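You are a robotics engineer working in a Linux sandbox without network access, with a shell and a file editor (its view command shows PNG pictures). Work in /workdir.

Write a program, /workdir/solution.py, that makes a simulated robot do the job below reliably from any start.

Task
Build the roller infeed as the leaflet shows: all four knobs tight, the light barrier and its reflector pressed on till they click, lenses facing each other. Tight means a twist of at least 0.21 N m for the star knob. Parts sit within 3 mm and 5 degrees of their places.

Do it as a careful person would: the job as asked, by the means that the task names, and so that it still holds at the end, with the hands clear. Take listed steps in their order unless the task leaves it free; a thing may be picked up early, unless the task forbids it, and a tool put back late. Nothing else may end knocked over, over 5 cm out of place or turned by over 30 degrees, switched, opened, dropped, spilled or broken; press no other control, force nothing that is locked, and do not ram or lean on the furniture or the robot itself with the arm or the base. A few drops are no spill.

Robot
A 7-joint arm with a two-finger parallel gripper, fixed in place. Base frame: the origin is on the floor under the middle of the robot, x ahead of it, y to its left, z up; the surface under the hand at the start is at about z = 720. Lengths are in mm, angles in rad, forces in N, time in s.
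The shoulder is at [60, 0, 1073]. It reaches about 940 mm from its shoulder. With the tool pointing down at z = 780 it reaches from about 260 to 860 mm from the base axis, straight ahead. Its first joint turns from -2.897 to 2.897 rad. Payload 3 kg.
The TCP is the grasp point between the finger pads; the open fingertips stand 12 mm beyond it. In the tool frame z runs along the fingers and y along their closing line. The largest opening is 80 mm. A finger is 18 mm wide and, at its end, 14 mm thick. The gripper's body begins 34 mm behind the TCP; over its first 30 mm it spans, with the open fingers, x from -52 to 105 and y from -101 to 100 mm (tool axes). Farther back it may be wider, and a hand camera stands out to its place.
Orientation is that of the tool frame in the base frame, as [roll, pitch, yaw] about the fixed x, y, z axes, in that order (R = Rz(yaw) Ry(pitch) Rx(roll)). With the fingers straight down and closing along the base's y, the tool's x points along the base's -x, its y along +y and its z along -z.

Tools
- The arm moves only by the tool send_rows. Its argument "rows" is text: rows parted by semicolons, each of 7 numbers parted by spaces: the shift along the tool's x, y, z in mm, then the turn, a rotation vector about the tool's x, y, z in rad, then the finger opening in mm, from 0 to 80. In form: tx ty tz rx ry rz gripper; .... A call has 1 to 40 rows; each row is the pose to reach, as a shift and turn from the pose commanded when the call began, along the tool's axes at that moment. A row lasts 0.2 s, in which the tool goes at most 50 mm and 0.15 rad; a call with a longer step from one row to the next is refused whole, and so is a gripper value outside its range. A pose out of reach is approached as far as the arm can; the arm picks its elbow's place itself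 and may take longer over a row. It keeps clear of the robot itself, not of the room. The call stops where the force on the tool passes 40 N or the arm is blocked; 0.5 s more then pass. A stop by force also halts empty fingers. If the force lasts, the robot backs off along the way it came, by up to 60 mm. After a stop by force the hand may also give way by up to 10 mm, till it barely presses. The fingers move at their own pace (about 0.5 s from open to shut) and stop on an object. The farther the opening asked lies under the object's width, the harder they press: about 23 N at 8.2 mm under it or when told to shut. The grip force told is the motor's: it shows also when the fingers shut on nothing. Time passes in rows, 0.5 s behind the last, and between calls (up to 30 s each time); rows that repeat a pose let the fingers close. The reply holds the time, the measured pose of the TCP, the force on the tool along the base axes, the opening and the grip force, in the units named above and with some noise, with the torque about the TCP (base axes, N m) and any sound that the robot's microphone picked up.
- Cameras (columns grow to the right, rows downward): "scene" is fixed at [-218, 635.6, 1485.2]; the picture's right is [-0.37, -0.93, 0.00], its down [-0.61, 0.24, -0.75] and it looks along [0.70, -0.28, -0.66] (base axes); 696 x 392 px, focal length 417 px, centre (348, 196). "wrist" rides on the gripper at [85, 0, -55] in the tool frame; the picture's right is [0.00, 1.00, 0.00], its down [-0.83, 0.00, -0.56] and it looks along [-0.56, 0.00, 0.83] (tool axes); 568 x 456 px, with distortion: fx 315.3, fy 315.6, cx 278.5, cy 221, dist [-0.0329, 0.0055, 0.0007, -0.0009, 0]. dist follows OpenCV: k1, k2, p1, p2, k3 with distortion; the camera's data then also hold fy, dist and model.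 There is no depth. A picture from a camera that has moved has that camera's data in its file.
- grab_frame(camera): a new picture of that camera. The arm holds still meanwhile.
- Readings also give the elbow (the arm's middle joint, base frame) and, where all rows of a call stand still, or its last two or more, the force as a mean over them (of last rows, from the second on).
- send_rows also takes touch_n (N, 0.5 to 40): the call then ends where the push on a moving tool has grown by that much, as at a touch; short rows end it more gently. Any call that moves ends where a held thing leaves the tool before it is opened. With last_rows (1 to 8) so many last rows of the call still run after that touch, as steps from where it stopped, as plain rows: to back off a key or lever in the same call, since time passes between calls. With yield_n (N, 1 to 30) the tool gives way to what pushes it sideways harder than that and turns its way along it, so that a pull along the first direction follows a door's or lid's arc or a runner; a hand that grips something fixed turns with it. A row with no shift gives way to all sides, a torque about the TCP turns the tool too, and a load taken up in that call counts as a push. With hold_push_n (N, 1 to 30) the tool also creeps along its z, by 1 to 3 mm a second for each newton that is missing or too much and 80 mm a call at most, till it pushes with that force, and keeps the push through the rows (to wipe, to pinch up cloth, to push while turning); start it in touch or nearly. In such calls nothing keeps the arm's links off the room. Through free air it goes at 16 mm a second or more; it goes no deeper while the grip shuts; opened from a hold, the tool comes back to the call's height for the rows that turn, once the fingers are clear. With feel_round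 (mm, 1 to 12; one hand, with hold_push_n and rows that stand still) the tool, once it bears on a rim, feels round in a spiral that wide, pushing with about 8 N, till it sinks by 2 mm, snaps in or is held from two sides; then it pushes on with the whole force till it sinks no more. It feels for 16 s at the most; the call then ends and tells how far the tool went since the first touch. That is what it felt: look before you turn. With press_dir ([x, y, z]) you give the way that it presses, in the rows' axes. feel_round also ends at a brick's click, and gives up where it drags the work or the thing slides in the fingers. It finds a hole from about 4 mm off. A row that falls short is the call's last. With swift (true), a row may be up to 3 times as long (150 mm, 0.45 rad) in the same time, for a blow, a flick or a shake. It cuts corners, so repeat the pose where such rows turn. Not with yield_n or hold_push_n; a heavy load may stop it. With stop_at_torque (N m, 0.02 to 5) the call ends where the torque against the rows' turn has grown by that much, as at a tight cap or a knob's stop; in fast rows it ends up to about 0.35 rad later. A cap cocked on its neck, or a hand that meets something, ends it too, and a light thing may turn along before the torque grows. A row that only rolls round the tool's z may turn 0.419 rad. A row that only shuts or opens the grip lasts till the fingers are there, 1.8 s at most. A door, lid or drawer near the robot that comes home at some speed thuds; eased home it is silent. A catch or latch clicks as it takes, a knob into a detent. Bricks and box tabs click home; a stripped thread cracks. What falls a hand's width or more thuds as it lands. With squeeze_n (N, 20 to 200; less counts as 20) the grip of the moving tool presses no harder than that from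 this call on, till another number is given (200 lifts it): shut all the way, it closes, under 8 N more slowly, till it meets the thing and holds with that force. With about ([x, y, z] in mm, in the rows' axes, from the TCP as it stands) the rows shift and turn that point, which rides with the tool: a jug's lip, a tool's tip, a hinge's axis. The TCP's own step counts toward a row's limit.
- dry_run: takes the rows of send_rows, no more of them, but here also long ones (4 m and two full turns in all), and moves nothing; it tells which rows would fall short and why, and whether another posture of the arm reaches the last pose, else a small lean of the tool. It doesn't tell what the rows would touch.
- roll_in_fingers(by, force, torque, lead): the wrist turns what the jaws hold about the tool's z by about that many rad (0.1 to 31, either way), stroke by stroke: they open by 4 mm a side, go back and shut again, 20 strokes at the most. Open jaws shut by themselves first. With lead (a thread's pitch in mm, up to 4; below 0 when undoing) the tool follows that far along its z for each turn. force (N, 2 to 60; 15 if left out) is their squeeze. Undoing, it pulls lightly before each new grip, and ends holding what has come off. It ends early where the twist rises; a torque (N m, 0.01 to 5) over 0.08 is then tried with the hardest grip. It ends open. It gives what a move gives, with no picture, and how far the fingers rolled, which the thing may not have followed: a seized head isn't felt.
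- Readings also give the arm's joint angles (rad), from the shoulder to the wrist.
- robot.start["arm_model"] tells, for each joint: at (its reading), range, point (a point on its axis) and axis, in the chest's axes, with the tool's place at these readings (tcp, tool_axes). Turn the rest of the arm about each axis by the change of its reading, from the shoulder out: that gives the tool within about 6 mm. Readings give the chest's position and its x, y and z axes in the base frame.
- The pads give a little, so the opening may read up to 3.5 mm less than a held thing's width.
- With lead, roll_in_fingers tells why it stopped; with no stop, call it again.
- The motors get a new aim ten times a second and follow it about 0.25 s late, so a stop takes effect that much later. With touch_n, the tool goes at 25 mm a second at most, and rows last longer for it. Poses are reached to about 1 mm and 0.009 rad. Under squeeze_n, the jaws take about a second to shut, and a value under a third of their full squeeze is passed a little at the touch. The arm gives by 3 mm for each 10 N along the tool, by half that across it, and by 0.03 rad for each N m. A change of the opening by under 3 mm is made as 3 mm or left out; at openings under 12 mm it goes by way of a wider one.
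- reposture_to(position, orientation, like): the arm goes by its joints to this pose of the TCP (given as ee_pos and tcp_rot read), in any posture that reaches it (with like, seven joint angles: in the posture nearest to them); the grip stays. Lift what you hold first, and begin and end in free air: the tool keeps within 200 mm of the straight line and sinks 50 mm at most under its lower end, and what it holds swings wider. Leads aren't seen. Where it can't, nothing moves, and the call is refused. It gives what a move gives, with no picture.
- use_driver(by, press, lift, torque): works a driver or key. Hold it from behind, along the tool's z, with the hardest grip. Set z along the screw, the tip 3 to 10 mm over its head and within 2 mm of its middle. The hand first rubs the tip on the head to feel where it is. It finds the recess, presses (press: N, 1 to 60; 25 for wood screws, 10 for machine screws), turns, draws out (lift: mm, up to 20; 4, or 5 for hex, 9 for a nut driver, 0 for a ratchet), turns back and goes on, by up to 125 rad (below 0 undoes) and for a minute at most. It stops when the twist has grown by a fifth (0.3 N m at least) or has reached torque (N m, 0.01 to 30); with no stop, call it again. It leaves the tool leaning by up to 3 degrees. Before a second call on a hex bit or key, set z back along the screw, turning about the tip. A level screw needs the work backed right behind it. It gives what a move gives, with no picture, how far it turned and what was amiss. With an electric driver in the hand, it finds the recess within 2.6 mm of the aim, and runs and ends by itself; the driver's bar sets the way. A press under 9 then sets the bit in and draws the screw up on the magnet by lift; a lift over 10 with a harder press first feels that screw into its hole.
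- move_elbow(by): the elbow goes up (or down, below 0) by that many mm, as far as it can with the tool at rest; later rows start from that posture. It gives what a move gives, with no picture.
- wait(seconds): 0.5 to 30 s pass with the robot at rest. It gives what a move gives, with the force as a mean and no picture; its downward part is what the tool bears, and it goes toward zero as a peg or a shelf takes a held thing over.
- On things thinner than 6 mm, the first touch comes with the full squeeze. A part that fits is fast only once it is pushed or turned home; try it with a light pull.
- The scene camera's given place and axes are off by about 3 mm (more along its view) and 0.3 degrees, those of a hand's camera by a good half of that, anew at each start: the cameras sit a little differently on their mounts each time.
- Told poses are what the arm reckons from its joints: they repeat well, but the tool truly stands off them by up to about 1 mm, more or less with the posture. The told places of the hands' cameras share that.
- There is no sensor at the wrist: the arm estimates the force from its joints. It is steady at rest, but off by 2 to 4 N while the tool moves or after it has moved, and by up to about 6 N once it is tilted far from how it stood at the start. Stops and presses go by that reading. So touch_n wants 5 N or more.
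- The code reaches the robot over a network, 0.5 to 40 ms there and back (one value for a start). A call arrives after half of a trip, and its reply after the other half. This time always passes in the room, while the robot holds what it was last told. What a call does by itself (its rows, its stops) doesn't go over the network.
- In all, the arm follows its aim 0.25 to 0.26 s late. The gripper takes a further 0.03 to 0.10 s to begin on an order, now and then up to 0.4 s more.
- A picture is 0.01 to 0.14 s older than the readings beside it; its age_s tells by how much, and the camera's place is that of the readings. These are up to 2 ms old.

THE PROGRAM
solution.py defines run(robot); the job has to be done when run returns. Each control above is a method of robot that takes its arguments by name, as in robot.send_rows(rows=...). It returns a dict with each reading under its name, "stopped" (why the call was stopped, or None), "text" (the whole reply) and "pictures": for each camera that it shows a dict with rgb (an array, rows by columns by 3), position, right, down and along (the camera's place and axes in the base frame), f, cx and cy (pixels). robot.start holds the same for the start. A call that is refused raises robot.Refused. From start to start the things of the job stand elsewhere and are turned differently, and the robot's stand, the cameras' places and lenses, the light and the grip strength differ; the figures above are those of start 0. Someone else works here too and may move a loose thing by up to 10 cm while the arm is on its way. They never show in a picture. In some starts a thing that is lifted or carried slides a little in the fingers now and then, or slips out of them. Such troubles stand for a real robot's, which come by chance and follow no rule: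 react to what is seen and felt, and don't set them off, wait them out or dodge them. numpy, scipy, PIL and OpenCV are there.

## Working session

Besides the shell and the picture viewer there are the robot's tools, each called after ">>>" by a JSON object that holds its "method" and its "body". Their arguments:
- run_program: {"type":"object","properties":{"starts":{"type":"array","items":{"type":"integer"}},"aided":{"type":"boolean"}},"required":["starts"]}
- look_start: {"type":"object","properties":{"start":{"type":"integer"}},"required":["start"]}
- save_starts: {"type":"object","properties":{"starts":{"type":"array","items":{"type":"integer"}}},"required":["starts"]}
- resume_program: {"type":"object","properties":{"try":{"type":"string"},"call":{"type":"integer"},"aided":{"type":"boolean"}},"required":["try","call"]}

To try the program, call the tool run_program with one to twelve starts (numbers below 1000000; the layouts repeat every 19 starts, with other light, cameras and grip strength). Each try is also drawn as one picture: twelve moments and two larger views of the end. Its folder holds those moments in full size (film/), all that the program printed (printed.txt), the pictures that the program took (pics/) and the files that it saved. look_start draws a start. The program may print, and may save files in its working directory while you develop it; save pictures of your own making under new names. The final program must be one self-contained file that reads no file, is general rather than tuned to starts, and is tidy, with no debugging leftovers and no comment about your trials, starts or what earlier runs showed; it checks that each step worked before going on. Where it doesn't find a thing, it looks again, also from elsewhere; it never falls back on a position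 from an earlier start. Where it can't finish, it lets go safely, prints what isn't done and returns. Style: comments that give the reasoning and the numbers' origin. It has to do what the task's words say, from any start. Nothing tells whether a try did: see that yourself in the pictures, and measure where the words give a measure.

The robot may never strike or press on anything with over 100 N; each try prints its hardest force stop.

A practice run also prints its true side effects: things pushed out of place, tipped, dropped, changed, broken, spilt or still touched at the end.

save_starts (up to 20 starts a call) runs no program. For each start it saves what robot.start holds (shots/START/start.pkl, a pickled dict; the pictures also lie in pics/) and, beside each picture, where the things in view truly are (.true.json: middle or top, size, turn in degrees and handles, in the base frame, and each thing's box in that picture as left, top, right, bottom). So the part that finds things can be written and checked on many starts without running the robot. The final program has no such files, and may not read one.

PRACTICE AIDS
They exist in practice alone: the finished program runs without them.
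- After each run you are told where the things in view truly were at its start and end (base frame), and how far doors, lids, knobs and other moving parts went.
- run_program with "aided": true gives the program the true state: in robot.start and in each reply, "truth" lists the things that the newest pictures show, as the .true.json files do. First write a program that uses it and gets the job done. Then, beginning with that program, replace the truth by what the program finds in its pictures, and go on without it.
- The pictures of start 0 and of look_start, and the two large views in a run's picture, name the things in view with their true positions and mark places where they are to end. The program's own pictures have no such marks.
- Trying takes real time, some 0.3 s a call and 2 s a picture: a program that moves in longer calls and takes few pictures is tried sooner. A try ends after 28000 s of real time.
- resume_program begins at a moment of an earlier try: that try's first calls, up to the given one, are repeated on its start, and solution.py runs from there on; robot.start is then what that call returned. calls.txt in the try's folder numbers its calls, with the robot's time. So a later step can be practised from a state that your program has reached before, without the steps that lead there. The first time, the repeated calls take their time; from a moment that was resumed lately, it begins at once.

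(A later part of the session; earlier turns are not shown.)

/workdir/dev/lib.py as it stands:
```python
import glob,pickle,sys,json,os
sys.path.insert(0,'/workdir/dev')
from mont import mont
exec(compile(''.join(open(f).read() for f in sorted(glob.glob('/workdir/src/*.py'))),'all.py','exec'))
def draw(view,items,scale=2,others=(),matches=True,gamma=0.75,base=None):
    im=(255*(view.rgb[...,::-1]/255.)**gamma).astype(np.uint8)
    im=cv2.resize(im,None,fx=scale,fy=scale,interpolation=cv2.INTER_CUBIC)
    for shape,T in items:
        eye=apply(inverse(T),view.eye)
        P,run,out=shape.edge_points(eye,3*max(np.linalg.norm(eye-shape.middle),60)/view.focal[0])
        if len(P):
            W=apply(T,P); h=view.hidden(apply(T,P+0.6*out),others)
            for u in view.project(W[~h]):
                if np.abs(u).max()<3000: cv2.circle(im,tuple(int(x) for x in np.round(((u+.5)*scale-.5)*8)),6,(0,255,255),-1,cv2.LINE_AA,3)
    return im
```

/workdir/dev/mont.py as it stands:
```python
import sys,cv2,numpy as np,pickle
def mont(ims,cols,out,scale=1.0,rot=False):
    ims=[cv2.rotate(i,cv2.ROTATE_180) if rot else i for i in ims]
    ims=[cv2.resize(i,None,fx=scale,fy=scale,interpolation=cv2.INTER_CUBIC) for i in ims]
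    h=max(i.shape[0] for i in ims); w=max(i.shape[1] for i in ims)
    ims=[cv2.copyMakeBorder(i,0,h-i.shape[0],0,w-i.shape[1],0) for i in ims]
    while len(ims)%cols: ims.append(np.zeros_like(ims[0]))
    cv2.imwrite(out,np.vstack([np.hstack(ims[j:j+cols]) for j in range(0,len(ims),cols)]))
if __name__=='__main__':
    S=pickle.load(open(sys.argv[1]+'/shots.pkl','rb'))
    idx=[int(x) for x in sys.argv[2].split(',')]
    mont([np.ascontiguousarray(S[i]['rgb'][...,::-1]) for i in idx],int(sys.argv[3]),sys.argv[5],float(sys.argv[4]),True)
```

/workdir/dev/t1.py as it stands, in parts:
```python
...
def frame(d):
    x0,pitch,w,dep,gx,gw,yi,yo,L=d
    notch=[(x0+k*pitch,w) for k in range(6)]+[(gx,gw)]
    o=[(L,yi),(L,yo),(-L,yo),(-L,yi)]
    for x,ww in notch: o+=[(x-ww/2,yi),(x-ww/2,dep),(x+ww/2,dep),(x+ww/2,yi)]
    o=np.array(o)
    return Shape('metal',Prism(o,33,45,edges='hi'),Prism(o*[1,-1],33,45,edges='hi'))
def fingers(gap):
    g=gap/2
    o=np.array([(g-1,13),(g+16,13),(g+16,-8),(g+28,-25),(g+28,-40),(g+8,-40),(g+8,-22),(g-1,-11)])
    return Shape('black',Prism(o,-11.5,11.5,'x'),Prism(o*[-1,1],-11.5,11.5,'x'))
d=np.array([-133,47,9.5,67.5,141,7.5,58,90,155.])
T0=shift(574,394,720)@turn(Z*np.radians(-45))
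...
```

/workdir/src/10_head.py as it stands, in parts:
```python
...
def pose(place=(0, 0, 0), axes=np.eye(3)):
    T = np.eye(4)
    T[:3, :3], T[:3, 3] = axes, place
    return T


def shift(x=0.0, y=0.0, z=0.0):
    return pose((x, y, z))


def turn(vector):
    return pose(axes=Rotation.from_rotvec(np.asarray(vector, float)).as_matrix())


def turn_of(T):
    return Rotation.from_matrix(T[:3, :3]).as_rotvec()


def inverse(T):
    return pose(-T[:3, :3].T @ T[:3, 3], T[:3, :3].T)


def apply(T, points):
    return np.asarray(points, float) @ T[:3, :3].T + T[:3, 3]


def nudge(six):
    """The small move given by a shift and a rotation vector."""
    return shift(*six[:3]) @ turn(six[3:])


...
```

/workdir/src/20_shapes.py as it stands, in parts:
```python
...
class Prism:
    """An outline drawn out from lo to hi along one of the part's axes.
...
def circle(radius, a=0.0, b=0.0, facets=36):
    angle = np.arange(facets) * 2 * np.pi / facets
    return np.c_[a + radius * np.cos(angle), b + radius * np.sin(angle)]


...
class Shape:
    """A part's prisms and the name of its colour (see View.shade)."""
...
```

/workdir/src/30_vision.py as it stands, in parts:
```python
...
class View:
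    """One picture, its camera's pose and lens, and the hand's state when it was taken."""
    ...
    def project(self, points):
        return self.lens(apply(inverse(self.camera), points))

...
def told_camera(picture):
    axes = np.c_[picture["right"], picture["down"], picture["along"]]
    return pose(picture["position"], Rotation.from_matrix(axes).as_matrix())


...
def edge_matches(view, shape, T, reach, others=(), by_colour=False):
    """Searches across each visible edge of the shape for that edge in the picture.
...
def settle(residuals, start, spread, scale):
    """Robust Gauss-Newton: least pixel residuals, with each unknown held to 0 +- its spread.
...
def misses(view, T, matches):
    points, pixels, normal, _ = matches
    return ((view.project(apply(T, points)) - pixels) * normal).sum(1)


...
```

>>> {"method": "run_program", "body": {"starts": [0,1,8,10], "aided": true}}

```text
start 0: the program ran to its end; ended at 34 s after 34 calls; force stops 0; side effects: none; picture: runs/006_start0/film.png
truly, at the start (base frame, mm): roller frame middle [574.0, 394.0, 748.0], turned -45.0 degrees; roller middle [194.0, 463.0, 741.0], turned 44.0 degrees; roller middle [230.0, 498.0, 741.0], turned 44.0 degrees; roller middle [266.0, 533.0, 741.0], turned 44.0 degrees; roller middle [273.0, 319.0, 735.0], turned -135.0 degrees; roller middle [325.0, 616.0, 741.0], turned 44.0 degrees; roller middle [466.0, 727.0, 735.0], turned -12.0 degrees; guide rail middle [410.0, 357.0, 734.0], turned -49.0 degrees; guide rail middle [376.0, 304.0, 734.0], turned 138.0 degrees; end stop middle [878.0, 148.0, 753.0], turned 66.0 degrees; star knob middle [722.0, 63.0, 735.0], turned -27.0 degrees; star knob middle [784.0, 254.0, 735.0], turned 107.0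 degrees; star knob middle [574.0, 104.0, 735.0], turned -34.0 degrees; star knob middle [735.0, 212.0, 735.0], turned 115.0 degrees; light barrier middle [638.0, 135.0, 730.0], turned -55.0 degrees; reflector middle [668.0, 11.0, 728.0], turned -136.0 degrees
truly, at the end (base frame, mm): roller frame middle [574.0, 394.0, 748.0], turned -45.0 degrees; roller middle [194.0, 463.0, 741.0], turned 44.0 degrees; roller middle [230.0, 498.0, 741.0], turned 44.0 degrees; roller middle [266.0, 533.0, 741.0], turned 44.0 degrees; roller middle [273.0, 319.0, 735.0], turned -135.0 degrees; roller middle [325.0, 616.0, 741.0], turned 44.0 degrees; roller middle [466.0, 727.0, 735.0], turned -12.0 degrees; guide rail middle [410.0, 357.0, 734.0], turned -49.0 degrees; guide rail middle [376.0, 304.0, 734.0], turned 138.0 degrees; star knob middle [722.0, 63.0, 735.0], turned -27.0 degrees; star knob middle [574.0, 104.0, 735.0], turned -34.0 degrees; star knob middle [735.0, 212.0, 735.0], turned 115.0 degrees; light barrier middle [638.0, 135.0, 730.0], turned -55.0 degrees; reflector middle [668.0, 11.0, 728.0], turned -136.0 degrees; leaflet middle [718.0, 577.0, 853.0], turned -45.0 degrees; white sample box lid flap middle [811.0, 19.0, 721.0], turned to 0.0 degrees (shut 90.0, open 0.0)
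truly, parts that move: white sample box lid flap turns from 90 (shut) to 0 (open) degrees: 0 at the start, 0 to 0 on the way, 0 at the end

start 1: the program ran to its end; ended at 34 s after 34 calls; force stops 0; side effects: none; picture: runs/006_start1/film.png
truly, at the start (base frame, mm): roller frame middle [604.0, -27.0, 748.0], turned -91.0 degrees; roller middle [350.0, 249.0, 741.0], turned 2.0 degrees; roller middle [401.0, 227.0, 741.0], turned 3.0 degrees; roller middle [451.0, 229.0, 741.0], turned 3.0 degrees; roller middle [501.0, 232.0, 741.0], turned 3.0 degrees; roller middle [551.0, 234.0, 741.0], turned 3.0 degrees; roller middle [681.0, 223.0, 735.0], turned 8.0 degrees; guide rail middle [426.0, 20.0, 734.0], turned 96.0 degrees; guide rail middle [336.0, -56.0, 734.0], turned 93.0 degrees; end stop middle [706.0, -336.0, 753.0], turned 68.0 degrees; star knob middle [420.0, -198.0, 735.0], turned -80.0 degrees; star knob middle [344.0, -449.0, 735.0], turned 44.0 degrees; star knob middle [445.0, -432.0, 735.0], turned 116.0 degrees; star knob middle [666.0, -268.0, 735.0], turned -174.0 degrees; light barrier middle [524.0, -371.0, 730.0], turned 57.0 degrees; reflector middle [451.0, -344.0, 728.0], turned 136.0 degrees
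truly, at the end (base frame, mm): roller frame middle [604.0, -27.0, 748.0], turned -91.0 degrees; roller middle [350.0, 249.0, 741.0], turned 2.0 degrees; roller middle [401.0, 227.0, 741.0], turned 3.0 degrees; roller middle [451.0, 229.0, 741.0], turned 3.0 degrees; roller middle [501.0, 232.0, 741.0], turned 3.0 degrees; roller middle [551.0, 234.0, 741.0], turned 3.0 degrees; guide rail middle [426.0, 20.0, 734.0], turned 96.0 degrees; guide rail middle [336.0, -56.0, 734.0], turned 93.0 degrees; end stop middle [706.0, -336.0, 753.0], turned 68.0 degrees; star knob middle [420.0, -198.0, 735.0], turned -80.0 degrees; star knob middle [344.0, -449.0, 735.0], turned 44.0 degrees; star knob middle [445.0, -432.0, 735.0], turned 116.0 degrees; star knob middle [666.0, -268.0, 735.0], turned -174.0 degrees; light barrier middle [524.0, -371.0, 730.0], turned 57.0 degrees; reflector middle [451.0, -344.0, 728.0], turned 136.0 degrees; leaflet middle [860.0, -41.0, 853.0], turned -84.0 degrees

start 8: the program ran to its end; ended at 35 s after 34 calls; force stops 0; side effects: none; picture: runs/006_start8/film.png
truly, at the start (base frame, mm): roller frame middle [291.0, -472.0, 748.0], turned -141.0 degrees; roller middle [274.0, -122.0, 739.0], turned -59.0 degrees; roller middle [380.0, -109.0, 741.0], turned -51.0 degrees; roller middle [411.0, -148.0, 741.0], turned -51.0 degrees; roller middle [442.0, -187.0, 741.0], turned -51.0 degrees; roller middle [473.0, -227.0, 741.0], turned -51.0 degrees; roller middle [582.0, -310.0, 735.0], turned 160.0 degrees; guide rail middle [218.0, -324.0, 734.0], turned -139.0 degrees; guide rail middle [141.0, -294.0, 734.0], turned -145.0 degrees; end stop middle [-17.0, -612.0, 753.0], turned -156.0 degrees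; star knob middle [42.0, -559.0, 735.0], turned -18.0 degrees; star knob middle [112.0, -441.0, 735.0], turned 138.0 degrees; star knob middle [-6.0, -466.0, 735.0], turned -46.0 degrees; star knob middle [47.0, -742.0, 735.0], turned -55.0 degrees; light barrier middle [-63.0, -512.0, 730.0], turned -39.0 degrees; reflector middle [120.0, -602.0, 728.0], turned 22.0 degrees
truly, at the end (base frame, mm): roller frame middle [291.0, -472.0, 748.0], turned -141.0 degrees; roller middle [274.0, -122.0, 739.0], turned -59.0 degrees; roller middle [380.0, -109.0, 741.0], turned -51.0 degrees; roller middle [411.0, -148.0, 741.0], turned -51.0 degrees; roller middle [442.0, -187.0, 741.0], turned -51.0 degrees; roller middle [473.0, -227.0, 741.0], turned -51.0 degrees; roller middle [582.0, -310.0, 735.0], turned 160.0 degrees; guide rail middle [218.0, -324.0, 734.0], turned -139.0 degrees; guide rail middle [141.0, -294.0, 734.0], turned -145.0 degrees; end stop middle [-17.0, -612.0, 753.0], turned -156.0 degrees; star knob middle [42.0, -559.0, 735.0], turned -18.0 degrees; star knob middle [112.0, -441.0, 735.0], turned 138.0 degrees; star knob middle [-6.0, -466.0, 735.0], turned -46.0 degrees; light barrier middle [-63.0, -512.0, 730.0], turned -39.0 degrees; reflector middle [120.0, -602.0, 728.0], turned 22.0 degrees; leaflet middle [512.0, -636.0, 853.0], turned -131.0 degrees

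start 10: the program ran to its end; ended at 34 s after 34 calls; force stops 0; side effects: none; picture: runs/006_start10/film.png
truly, at the start (base frame, mm): roller frame middle [522.0, 370.0, 748.0], turned 124.0 degrees; roller middle [184.0, 463.0, 741.0], turned 51.0 degrees; roller middle [215.0, 502.0, 741.0], turned 51.0 degrees; roller middle [246.0, 541.0, 741.0], turned 51.0 degrees; roller middle [277.0, 580.0, 741.0], turned 51.0 degrees; roller middle [309.0, 619.0, 741.0], turned 51.0 degrees; roller middle [340.0, 658.0, 741.0], turned 51.0 degrees; guide rail middle [344.0, 325.0, 734.0], turned 131.0 degrees; guide rail middle [312.0, 242.0, 734.0], turned -51.0 degrees; end stop middle [808.0, 169.0, 753.0], turned -67.0 degrees; star knob middle [451.0, 99.0, 735.0], turned 115.0 degrees; star knob middle [627.0, -14.0, 735.0], turned 136.0 degrees; star knob middle [740.0, 284.0, 735.0], turned -106.0 degrees; star knob middle [494.0, 159.0, 735.0], turned -89.0 degrees; light barrier middle [691.0, 112.0, 730.0], turned -131.0 degrees; reflector middle [570.0, 90.0, 728.0], turned 41.0 degrees
truly, at the end (base frame, mm): roller frame middle [522.0, 370.0, 748.0], turned 124.0 degrees; roller middle [184.0, 463.0, 741.0], turned 51.0 degrees; roller middle [215.0, 502.0, 741.0], turned 51.0 degrees; roller middle [246.0, 541.0, 741.0], turned 51.0 degrees; roller middle [277.0, 580.0, 741.0], turned 51.0 degrees; roller middle [309.0, 619.0, 741.0], turned 51.0 degrees; guide rail middle [344.0, 325.0, 734.0], turned 131.0 degrees; guide rail middle [312.0, 242.0, 734.0], turned -51.0 degrees; end stop middle [808.0, 169.0, 753.0], turned -67.0 degrees; star knob middle [451.0, 99.0, 735.0], turned 115.0 degrees; star knob middle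 [627.0, -14.0, 735.0], turned 136.0 degrees; star knob middle [740.0, 284.0, 735.0], turned -106.0 degrees; star knob middle [494.0, 159.0, 735.0], turned -89.0 degrees; light barrier middle [691.0, 112.0, 730.0], turned -131.0 degrees; reflector middle [570.0, 90.0, 728.0], turned 41.0 degrees; leaflet middle [653.0, 604.0, 853.0], turned -42.0 degrees
```

```bash
cd /workdir/dev; cat > t3.py <<'EOF'
exec(open('t1.py').read().split("d=np.array([-133")[0])
sh=frame(np.array([-133.04,47,9.52,67.57,141.03,7.39,58.11,89.74,154.83]))
NOM=pose([85,0,-54.5],Rotation.from_matrix(np.array([[0,1,0],[-0.8271,0,-0.5621],[-0.5621,0,0.8271]]).T).as_matrix())
np.set_printoptions(suppress=True,linewidth=200)
for st in (0,1,8,10):
  S=pickle.load(open(f'/workdir/runs/006_start{st}/shots.pkl','rb'))
  fr=S[0]['frame']; T0=shift(*fr['centre'][:2],720)@turn(Z*np.radians(fr['yaw']))
  for mode in ('cam','tcp'):
    tools=[pose(s['p'],s['R']) for s in S]
    cams=[told_camera(s) if mode=='cam' else t@NOM for s,t in zip(S,tools)]
    V=[View(s,tool=t,blinds=[(fingers(80),t)]) for s,t in zip(S,tools)]
    def setc(x):
        for v,c in zip(V,cams): v.camera=c@nudge(x[6:])
        return T0@nudge(x[:6])
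    x=np.zeros(12)
    for reach in (10,6,4,2,2):
        T=setc(x); M=[edge_matches(v,sh,T,reach) for v in V]
        def res(x):
            T=setc(x); return np.concatenate([misses(v,T,m) for v,m in zip(V,M)])
        x,C=settle(res,x,[5,5,2,.003,.003,.02,3,3,3,.005,.005,.005],0.6*reach)
    r=res(x); T=setc(x)
    print(st,mode,(x*np.tile([1,1,1,1e3,1e3,1e3],2)).round(2),'med %.3f rms %.3f'%(np.median(np.abs(r)),r.std()))
    E=[]
    for v in V:
        Tv,q,n=fit([v],sh,T,[1,1,1,.001,.001,.003],rounds=FINE[2:],pivot=T@shift(*apply(inverse(T),v.tool[:3,3])[:2],45))
        P=apply(inverse(T),v.tool[:3,3]); P[2]=45
        E.append(np.r_[apply(inverse(T)@Tv,P)-P,turn_of(inverse(T)@Tv)*1000])
    E=np.array(E); print('   per view sd',E.std(0).round(2),'max',np.abs(E).max(0).round(2))
    if st==0 and mode=='cam': print(E.round(2))
EOF
time python3 t3.py
```

```text
0 cam [-0.68 -1.    0.63 -2.08  0.08  4.62 -1.05  1.73  0.08 -0.58 -1.23 -1.1 ] med 0.262 rms 0.399
   per view sd [0.2  0.14 0.18 0.51 0.47 0.33] max [0.39 0.43 0.35 1.06 1.5  0.63]
[[ 0.21 -0.43 -0.25  0.27  0.09 -0.55]
 [-0.13 -0.02 -0.35  0.89 -0.1   0.1 ]
 [-0.14 -0.04 -0.33  0.84 -0.35  0.28]
 [ 0.22  0.11 -0.14  0.63 -0.01  0.34]
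 [-0.39  0.13 -0.29  0.6  -0.28  0.23]
 [-0.    0.   -0.07  0.32 -0.72 -0.09]
 [ 0.31  0.05  0.08  0.22 -1.5  -0.39]
 [ 0.16  0.02 -0.08  0.09 -0.65 -0.41]
 [-0.14 -0.   -0.29  0.75  0.02  0.63]
 [-0.14  0.01 -0.03  0.36 -0.05 -0.46]
 [ 0.1  -0.15  0.02  0.4  -0.01  0.13]
 [-0.26  0.19  0.06  0.81  0.47 -0.05]
 [-0.19  0.2  -0.    1.06  0.6  -0.5 ]
 [-0.31 -0.07 -0.22  0.15  0.12 -0.1 ]
 [ 0.13 -0.08  0.14 -0.6  -0.55  0.17]
 [ 0.19  0.15  0.32 -0.75 -0.25 -0.28]
 [ 0.05  0.01 -0.01 -0.42 -0.35  0.03]]
0 tcp [-0.27 -0.56  1.33 -0.74 -0.06  4.92 -1.28  2.11 -0.54  0.34 -0.58 -0.42] med 0.264 rms 0.411
   per view sd [0.23 0.16 0.18 0.44 0.54 0.69] max [0.68 0.38 0.47 0.82 0.94 1.93]
1 cam [-0.73  0.44  0.45 -0.71  0.28 -6.97  1.34  0.61  1.64  0.94  1.34 -0.58] med 0.258 rms 0.334
   per view sd [0.13 0.12 0.17 0.51 0.32 0.47] max [0.24 0.28 0.4  1.07 0.66 1.05]
1 tcp [-0.15  0.61  0.73  0.78 -0.01 -8.21  1.17  0.72  1.32  0.97  2.06  0.54] med 0.302 rms 0.381
   per view sd [0.13 0.13 0.13 0.53 0.44 0.77] max [0.35 0.25 0.25 1.01 1.06 1.81]
8 cam [ 0.69 -0.64 -0.07 -0.59  0.05 -6.26 -1.98  0.12 -0.6  -2.84  1.76 -2.61] med 0.206 rms 0.338
   per view sd [0.15 0.13 0.11 0.42 0.41 0.28] max [0.39 0.29 0.22 0.88 1.12 0.74]
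8 tcp [-0.05 -0.49  0.63  0.74  0.52 -6.13 -1.83  0.34 -1.07 -2.97  1.11 -2.71] med 0.245 rms 0.369
   per view sd [0.16 0.13 0.11 0.44 0.34 0.6 ] max [0.36 0.3  0.29 1.1  0.89 1.27]
10 cam [-0.1  -0.2   0.45 -1.59  1.46  7.73 -0.87  1.47 -0.86 -1.72  3.96 -0.38] med 0.281 rms 0.456
   per view sd [0.24 0.14 0.25 0.42 0.3  0.43] max [0.57 0.35 0.52 1.16 0.88 1.36]
10 tcp [ 0.7  -0.47  0.58 -1.15 -0.04  8.33 -0.51  1.53 -0.96 -1.66  3.   -0.77] med 0.270 rms 0.416
   per view sd [0.37 0.13 0.17 0.4  0.61 0.73] max [1.05 0.24 0.38 1.21 1.53 2.15]
real	0m15.670s
user	0m12.408s
sys	0m0.415s
```

```bash
cd /workdir/dev; cat > dims.py <<'EOF'
from lib import *
from scipy.optimize import least_squares
np.set_printoptions(suppress=True,linewidth=200)
def fingers(gap):
    g=gap/2
    o=np.array([(g-1,13),(g+16,13),(g+16,-8),(g+28,-25),(g+28,-40),(g+8,-40),(g+8,-22),(g-1,-11)])
    return Shape('black',Prism(o,-11.5,11.5,'x'),Prism(o*[-1,1],-11.5,11.5,'x'))
MOUNT0=nudge(np.array([-1.05,1.73,0.08,-0.58e-3,-1.23e-3,-1.1e-3]))
def views(run,idx,mount=MOUNT0,gap=80):
    S=pickle.load(open(f'/workdir/runs/{run}/shots.pkl','rb'))
    return [View(S[k],camera=told_camera(S[k])@mount,tool=pose(S[k]['p'],S[k]['R']),blinds=[(fingers(gap),pose(S[k]['p'],S[k]['R']))]) for k in idx]
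def dimfit(make,d,V,T,reaches=(8,6,4,3,2,2),spread=(3,3,1,.05,.05,.05),dspread=1.5,others=()):
    d0=np.array(d,float); n=len(d0); x=np.zeros(n+6+3*len(V)); piv=shift(*apply(T,make(d0).middle)); rest=inverse(piv)@T
    def TT(x,i): return shift(*x[n+6+3*i:n+9+3*i])@piv@nudge(x[n:n+6])@rest
    for reach in reaches:
        sh=make(d0+x[:n]); M=[edge_matches(v,sh,TT(x,i),reach,others) for i,v in enumerate(V)]
        def param(P):
            a,b=sh.edges[0],sh.edges[1]; r=b-a
            t=np.clip(((P[:,None]-a)*r).sum(2)/(r*r).sum(1),0,1); k=np.linalg.norm(P[:,None]-a-t[...,None]*r,axis=2).argmin(1)
            return k,t[np.arange(len(P)),k]
        KT=[param(m[0]) for m in M]
        def res(x):
            s=make(d0+x[:n]); a,b=s.edges[:2]
            return np.concatenate([misses(v,TT(x,i),(a[k]+(b-a)[k]*t[:,None],)+m[1:]) for i,(v,m,(k,t)) in enumerate(zip(V,M,KT))])
        x,C=settle(res,x,np.r_[np.ones(n)*dspread,spread,np.ones(3*len(V))*0.15],0.5*reach)
    r=res(x); print('dims',(d0+x[:n]).round(2),'sd',np.sqrt(np.diag(C))[:n].round(2),'pose',x[n:n+6].round(3),'med %.2f'%np.median(np.abs(r)),len(r),sum(m[3] for m in M))
    return make(d0+x[:n]),[TT(x,i) for i in range(len(V))]
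def crops(V,sh,Ts,half=70,scale=3):
    out=[]
    for v,T in zip(V,Ts):
        u=(v.project(apply(T,sh.middle))).astype(int); im=cv2.copyMakeBorder(draw(v,[(sh,T)],scale),*[half*scale*2]*4,0)
        out.append(im[(u[1]+half)*scale:(u[1]+3*half)*scale,(u[0]+half)*scale:(u[0]+3*half)*scale])
    return out
EOF
cat > t4.py <<'EOF'
from dims import *
def lying(c,yaw,h): return shift(*c)@turn(Z*np.radians(yaw))@turn(X*np.pi/2)@shift(0,0,-21)
out=[]
V=views('004_start0',range(0,4))
mk=lambda d:Shape('blue',box(-d[0],d[0],-d[1],d[1],0,d[2]),Prism(circle(d[3],d[4],0),d[1],d[1]+0.1,'y','hi',False),Prism(circle(d[5],d[4],0),d[1],d[1]+.1,'y','hi',False),box(-d[6],d[6],-d[7],d[7],0,1,edges='lo',solid=False))
sh,Ts=dimfit(mk,[13,10,42,10.5,29,6.3,5.2,5.2],V,lying([638,135,730],-55,0)); out+=crops(V,sh,Ts)
V=views('004_start0',range(4,8))
mk=lambda d:Shape('red',box(-d[0],d[0],-d[1],d[1],0,d[2]),box(-d[3],d[3],-d[4],d[4],0,1,edges='lo',solid=False))
sh,Ts=dimfit(mk,[13,8,42,9.5,3.5],V,lying([668,11,728],-136,0)); out+=crops(V,sh,Ts)
V=views('004_start0',range(8,12))
def star(a,b,c,n=40):
    t=np.arange(n)*2*np.pi/n; r=a+b*np.cos(5*t)+c*np.cos(10*t); return np.c_[-r*np.sin(t),r*np.cos(t)]
mk=lambda d:Shape('black',Prism(circle(d[0]),0,d[1],edges='lo side'),Prism(star(*d[3:6]),d[1],d[2]))
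sh,Ts=dimfit(mk,[7.3,28,42,14.5,2,0],V,lying([574,104,734.5],-34,0),spread=(3,3,1,.1,.1,.1)); out+=crops(V,sh,Ts)
mont(out,4,'/workdir/v/a.png')
EOF
time python3 t4.py
```

```text
dims [12.81  9.92 41.51  9.62 28.87  5.88  5.16  9.58] sd [0.04 0.08 0.1  0.05 0.09 0.06 0.16 0.37] pose [-0.906 -0.307  0.029 -0.009  0.013 -0.005] med 0.27 682 700
dims [12.87  7.55 41.58 12.65  2.97] sd [0.04 0.08 0.09 0.23 0.22] pose [-0.714  0.923  0.132  0.    -0.003  0.009] med 0.14 419 423
dims [11.3  28.62 39.63 14.32  2.76  2.22] sd [0.17 0.49 0.51 0.16 0.14 0.14] pose [ 2.683 -0.64  -0.985 -0.073 -0.262 -0.057] med 0.50 119 680
real	0m3.701s
user	0m2.743s
sys	0m0.333s
```

View /workdir/v/a.png

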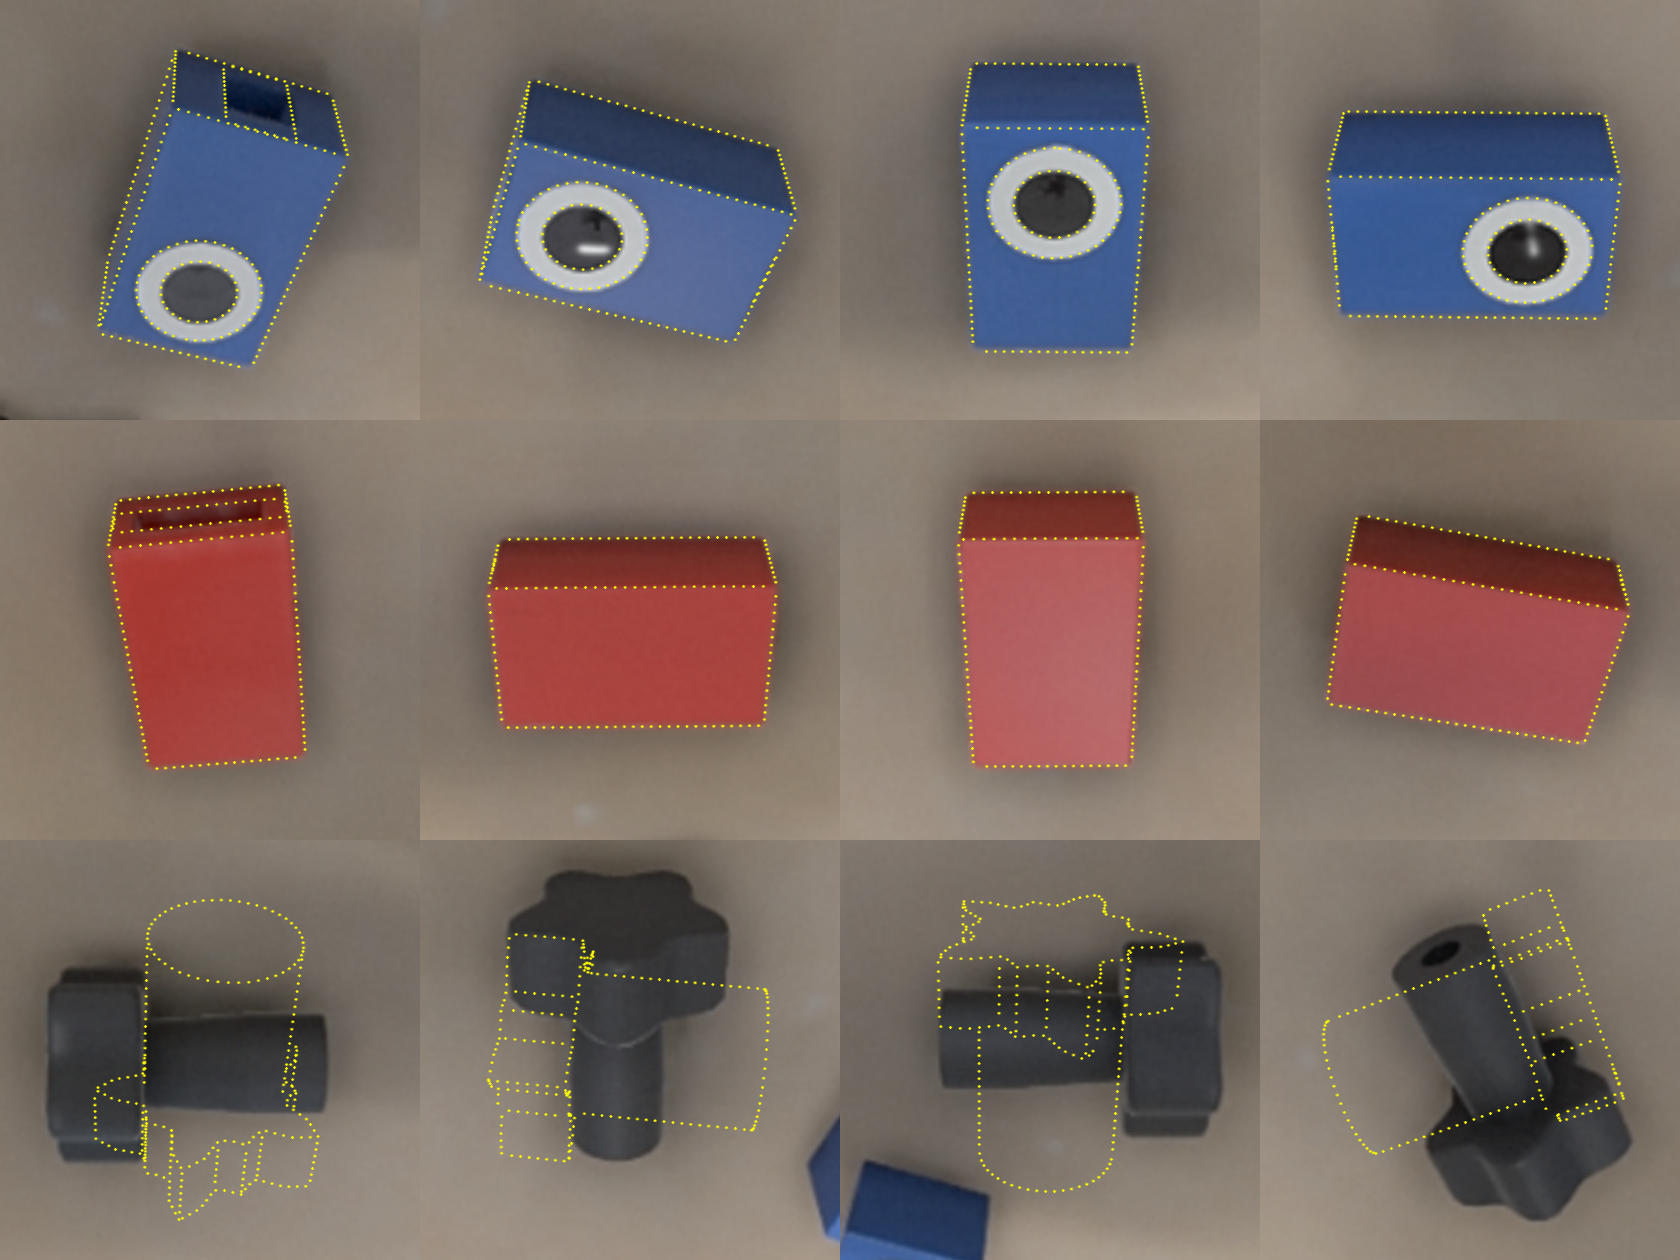

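```bash
cd /workdir/dev; cat > t4.py <<'EOF'
from dims import *
def lying(c,yaw,h): return shift(*c)@turn(Z*np.radians(yaw))@turn(X*np.pi/2)@shift(0,0,-21)
out=[]
V=views('004_start0',range(8,12))
def star(a,b,c,n=40):
    t=np.arange(n)*2*np.pi/n; r=a+b*np.cos(5*t)+c*np.cos(10*t); return np.c_[-r*np.sin(t),r*np.cos(t)]
mk=lambda d:Shape('black',Prism(circle(d[0]),0,12,edges='lo side'),Prism(circle(d[6]),12,20,edges='side'),Prism(circle(d[7]),20,d[1],edges='side'),Prism(star(*d[3:6]),d[1],d[2]))
sh,Ts=dimfit(mk,[7.3,28,42,14.5,2,0,7.2,6.8],V,lying([574,104,734.5],-34-90,0),spread=(3,3,1,.1,.1,.1)); out+=crops(V,sh,Ts,55,4)
V=views('004_start0',range(12,15))
def mk(d):
    t,l,tt,ll,h=d
    return Shape('yellow',Prism([(t,l),(tt,l),(tt,ll),(-tt,ll),(-tt,l),(-t,l),(-t,-l),(-tt,-l),(-tt,-ll),(tt,-ll),(tt,-l),(t,-l)],0,h))
sh,Ts=dimfit(mk,[9,57,3,66.5,66],V,shift(878,148,720)@turn(Z*np.radians(66)),spread=(3,3,.3,.003,.003,.05)); out+=crops(V,sh,Ts,147,3)[:1]
out[-1]=cv2.resize(out[-1],(440,440))
V=views('006_start0',[0,7,8,9,14,15,16])+views('003_start0',[17,18,19])
def mk(d):
    l,w,h,t,t2,hx,hy,hr,hx2=d
    return Shape('green',Prism([(-w,0),(w,0),(w,t),(-w+t2,t),(-w+t2,h),(-w,h)],-l,l,'x'),*[Prism(circle(hr,x,hy),0,t,edges='hi',solid=False) for x in (-hx,hx2)])
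sh,Ts=dimfit(mk,[110,16,28,3,3,71,4,3.7,71],V,shift(410,357,720)@turn(Z*np.radians(-49)),spread=(3,3,.2,.003,.003,.05),reaches=(5,4,3,2,2)); big=[draw(V[k],[(sh,Ts[k])],3)[0:440,0:1700] for k in (9,)]
def mk(d):
    r,l,rc,lc,ra,la=d
    return Shape('metal',Prism(circle(r),-l,l,'y'),Prism(circle(rc),-lc,lc,'y'),Prism(circle(ra,facets=24),-la,la,'y'))
V=views('006_start0',[0,1,3,6,7,9,10,14,15])
sh,Ts=dimfit(mk,[15,54,14,56,4,66.5],V,shift(266,533,741)@turn(Z*np.radians(44)),spread=(2,2,.5,.003,.003,.03),reaches=(3,3,2,2)); 
out+=[c for c in crops(V,sh,Ts,73,3) if c.shape[:2]==(438,438)][:7]
mont(out,4,'/workdir/v/a.png'); mont(big,1,'/workdir/v/b.png')
EOF
time python3 t4.py
```

```text
dims [ 7.67 28.25 41.45 13.99  2.5   0.07  7.25  6.87] sd [0.07 0.1  0.11 0.07 0.09 0.09 0.1  0.14] pose [-1.399  0.518  0.049 -0.014  0.002 -0.   ] med 0.31 477 506
dims [ 8.87 55.3   2.88 66.   63.76] sd [0.04 0.12 0.05 0.13 0.24] pose [-1.251 -0.431  0.419 -0.001  0.    -0.005] med 0.21 725 729
dims [109.48  15.54  28.18   4.08   3.51  70.26   2.91   3.71  70.33] sd [0.12 0.03 0.16 0.17 0.04 0.23 0.12 0.08 0.17] pose [-0.447 -0.656  0.059  0.003 -0.004  0.009] med 0.20 2156 2436
dims [14.98 54.48 14.02 54.23  3.79 66.29] sd [0.1  0.81 0.22 0.82 0.32 0.91] pose [-1.494  0.15  -0.019  0.    -0.    -0.007] med 0.31 206 223
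real	0m7.093s
user	0m6.408s
sys	0m0.661s
```

View /workdir/v/a.png

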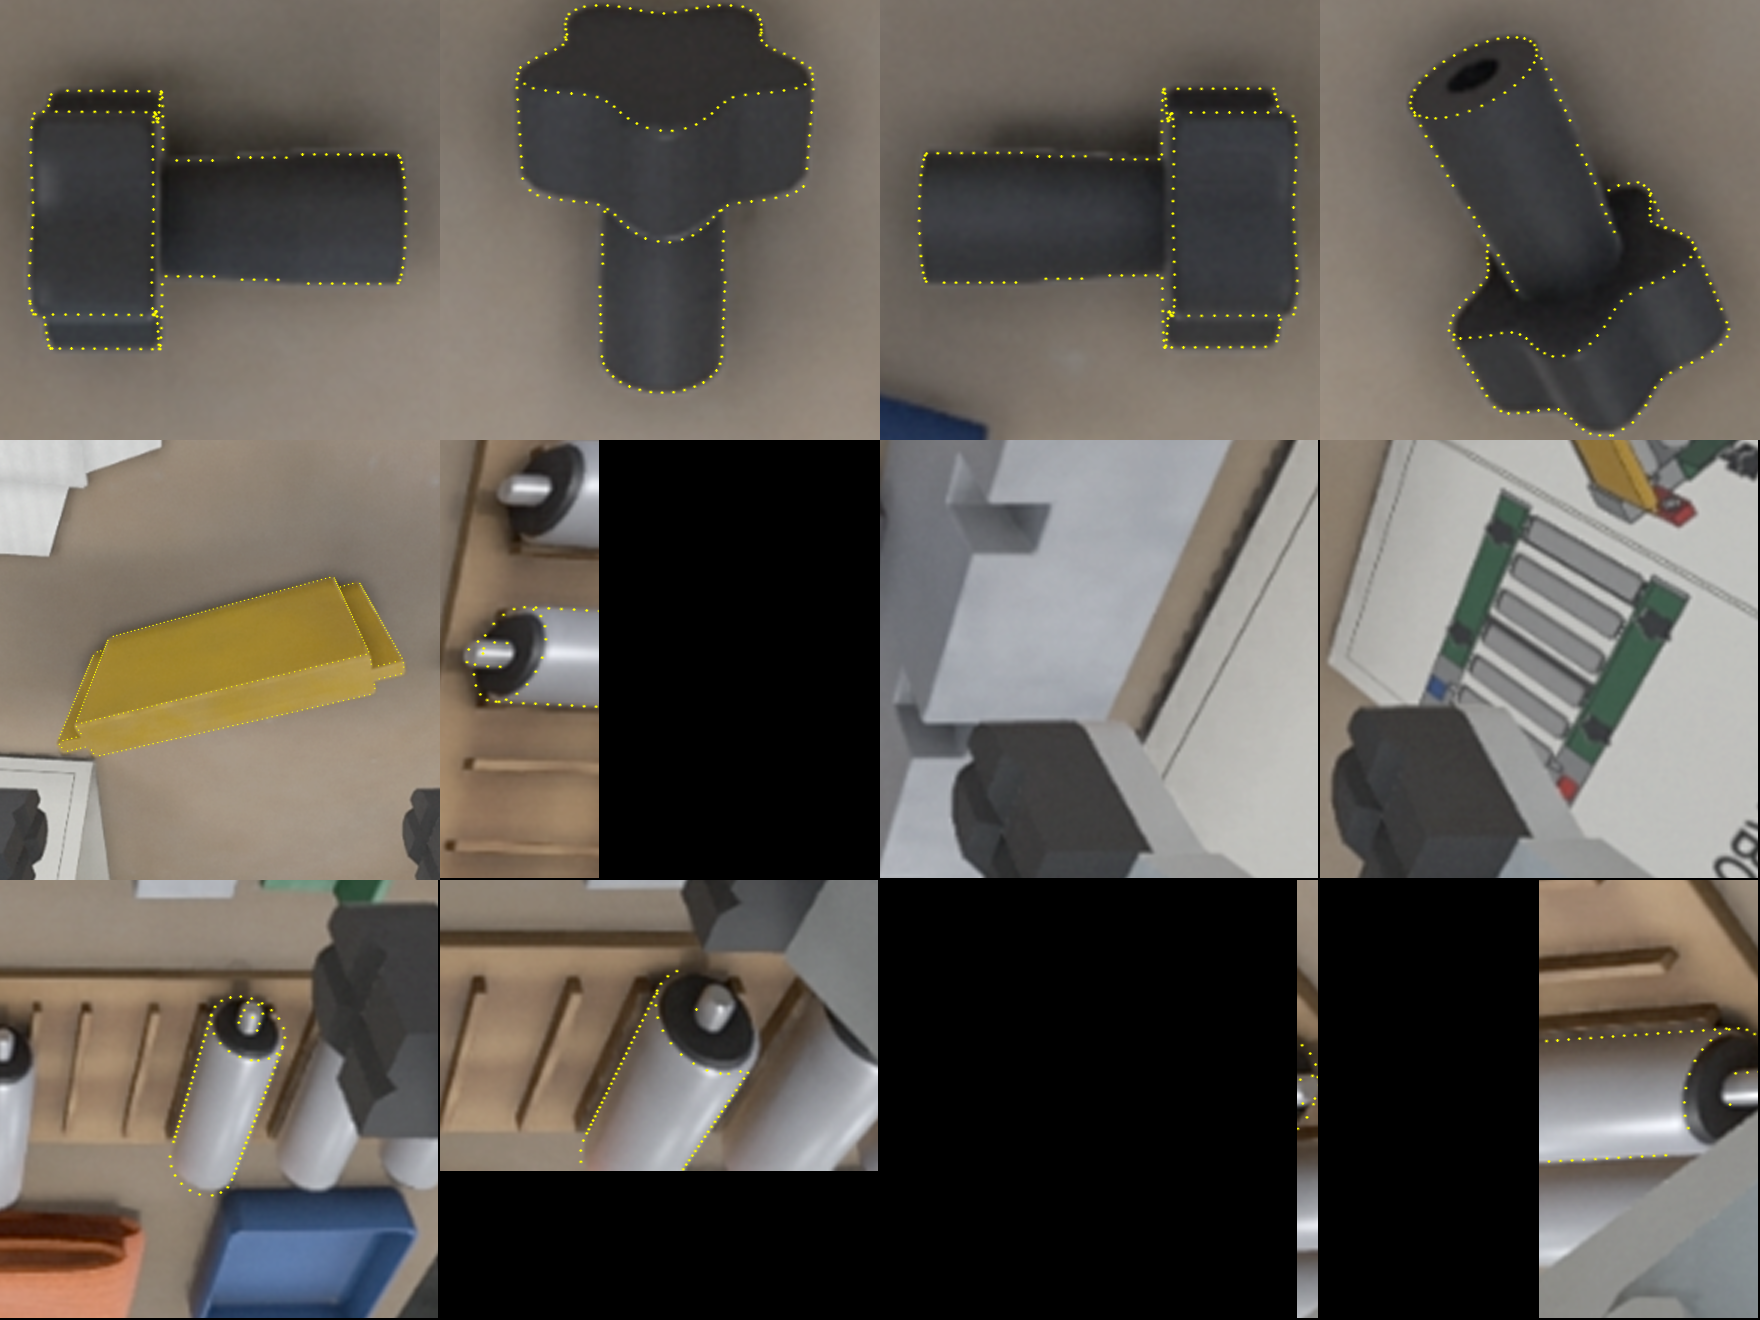

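View /workdir/v/b.png

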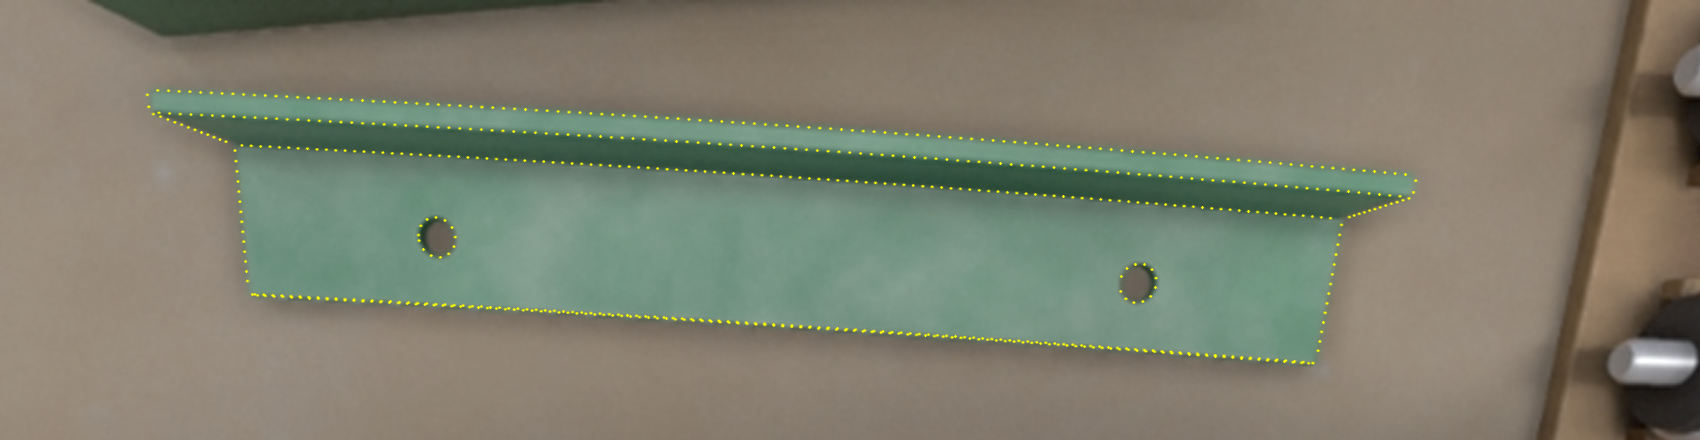

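```bash
cd /workdir/dev; cat > t5.py <<'EOF'
from dims import *
V=views('006_start0',range(17))+views('003_start0',range(11,20))
T=shift(574,394,720)@turn(Z*np.radians(-45))@nudge(np.array([-0.68,-1.,0.63,-2.08e-3,0.08e-3,4.62e-3]))
def beams(L=154.83,yi=58.11,yo=89.74):
    notch=[(-133+k*47,9.52) for k in range(6)]+[(141,7.39)]
    o=[(L,yi),(L,yo),(-L,yo),(-L,yi)]
    for x,ww in notch: o+=[(x-ww/2,yi),(x-ww/2,67.55),(x+ww/2,67.55),(x+ww/2,yi)]
    o=np.array(o)
    return [Prism(o,33,45,edges='hi'),Prism(o*[1,-1],33,45,edges='hi')]
B=Shape('metal',*beams())
for v in V:
    Tv,q,n=fit([v],B,T,[1,1,1,.001,.001,.002],rounds=FINE[2:]); v.camera=T@inverse(Tv)@v.camera
def mk(d):
    x0,x1,y,r,h,rt,ht, px,py,pw,pd,ph, qx,qy,qw,qd,qh=d
    P=[]
    for x in (x0,x1):
        for s in (-1,1): P+=[Prism(circle(r,x,s*y,20),45,45+h,edges='side'),Prism(circle(rt,x,s*y,20),45+h,45+ht,edges='hi')]
    P+=[box(px-pw,px+pw,-py-pd,-py+pd,45,45+ph,edges='hi side'),box(qx-qw,qx+qw,qy-qd,qy+qd,45,45+qh,edges='hi side')]
    return Shape('metal',*P)
sh,Ts=dimfit(mk,[-109.5,31.5,77.5,3,10,2.1,12, 119,77.5,4.5,4.5,10, 119,77.5,9,2.5,10],V,T,spread=(.01,.01,.01,1e-5,1e-5,1e-5),reaches=(3,3,2,2,2))
out=[]
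for P,ks in (((31.5,-77,50),(1,5,11,23)),((119,-77,50),(4,5,11,22)),((119,77,50),(4,5,11,16))):
    for k in ks:
        v=V[k]; u=v.project(apply(T,P)).astype(int); im=cv2.copyMakeBorder(draw(v,[(sh,Ts[k])],6),*[600]*4,0)
        out.append(im[u[1]*6+420:u[1]*6+780,u[0]*6+420:u[0]*6+780])
mont([o for o in out if o.shape[:2]==(360,360)],4,'/workdir/v/a.png')
# slot floors and cross bars
def mk(d):
    sd,gd,bh,b0,b1,b2,bw=d
    P=[box(x-4.7,x+4.7,*sorted((s*58,s*67.5)),44-sd,45-sd,edges='hi',solid=False) for x in -133+47*np.arange(6) for s in (-1,1)]
    P+=[box(141-3.7,141+3.7,*sorted((s*58,s*67.5)),44-gd,45-gd,edges='hi',solid=False) for s in (-1,1)]
    P+=[box(b-bw,b+bw,-58,58,0,bh,edges='hi') for b in (b0,b1,b2)]
    return Shape('metal',*P)
Bs=Shape('metal',*[Prism(p.xy,0,44.9) for p in beams()])
sh,Ts=dimfit(mk,[12,35,6,-135,0,135,15],V,T,spread=(.01,.01,.01,1e-5,1e-5,1e-5),reaches=(6,4,3,2,2),others=[(Bs,T)],dspread=3)
cv2.imwrite('/workdir/v/b.png',draw(V[11],[(sh,Ts[11])],2,others=[(Bs,T)]))
EOF
time python3 t5.py
```

```text
dims [-109.4    31.56   76.99    3.01   10.      1.93   10.31  117.92   78.96    4.53    4.53   10.86  118.01   76.45    8.77    0.01   10.41] sd [0.08 0.06 0.04 0.03 1.5  0.03 0.09 0.08 0.07 0.06 0.05 0.13 0.09 0.12 0.08 0.05 0.16] pose [ 0.001  0.001 -0.     0.    -0.    -0.   ] med 0.24 1197 1318
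dims [  13.39   34.17    9.89 -129.95   -0.02  135.04   14.69] sd [0.08 0.29 0.07 0.06 0.04 0.06 0.01] pose [ 0.  0.  0. -0. -0.  0.] med 0.26 5377 5430
real	0m24.806s
user	0m23.249s
sys	0m0.948s
```

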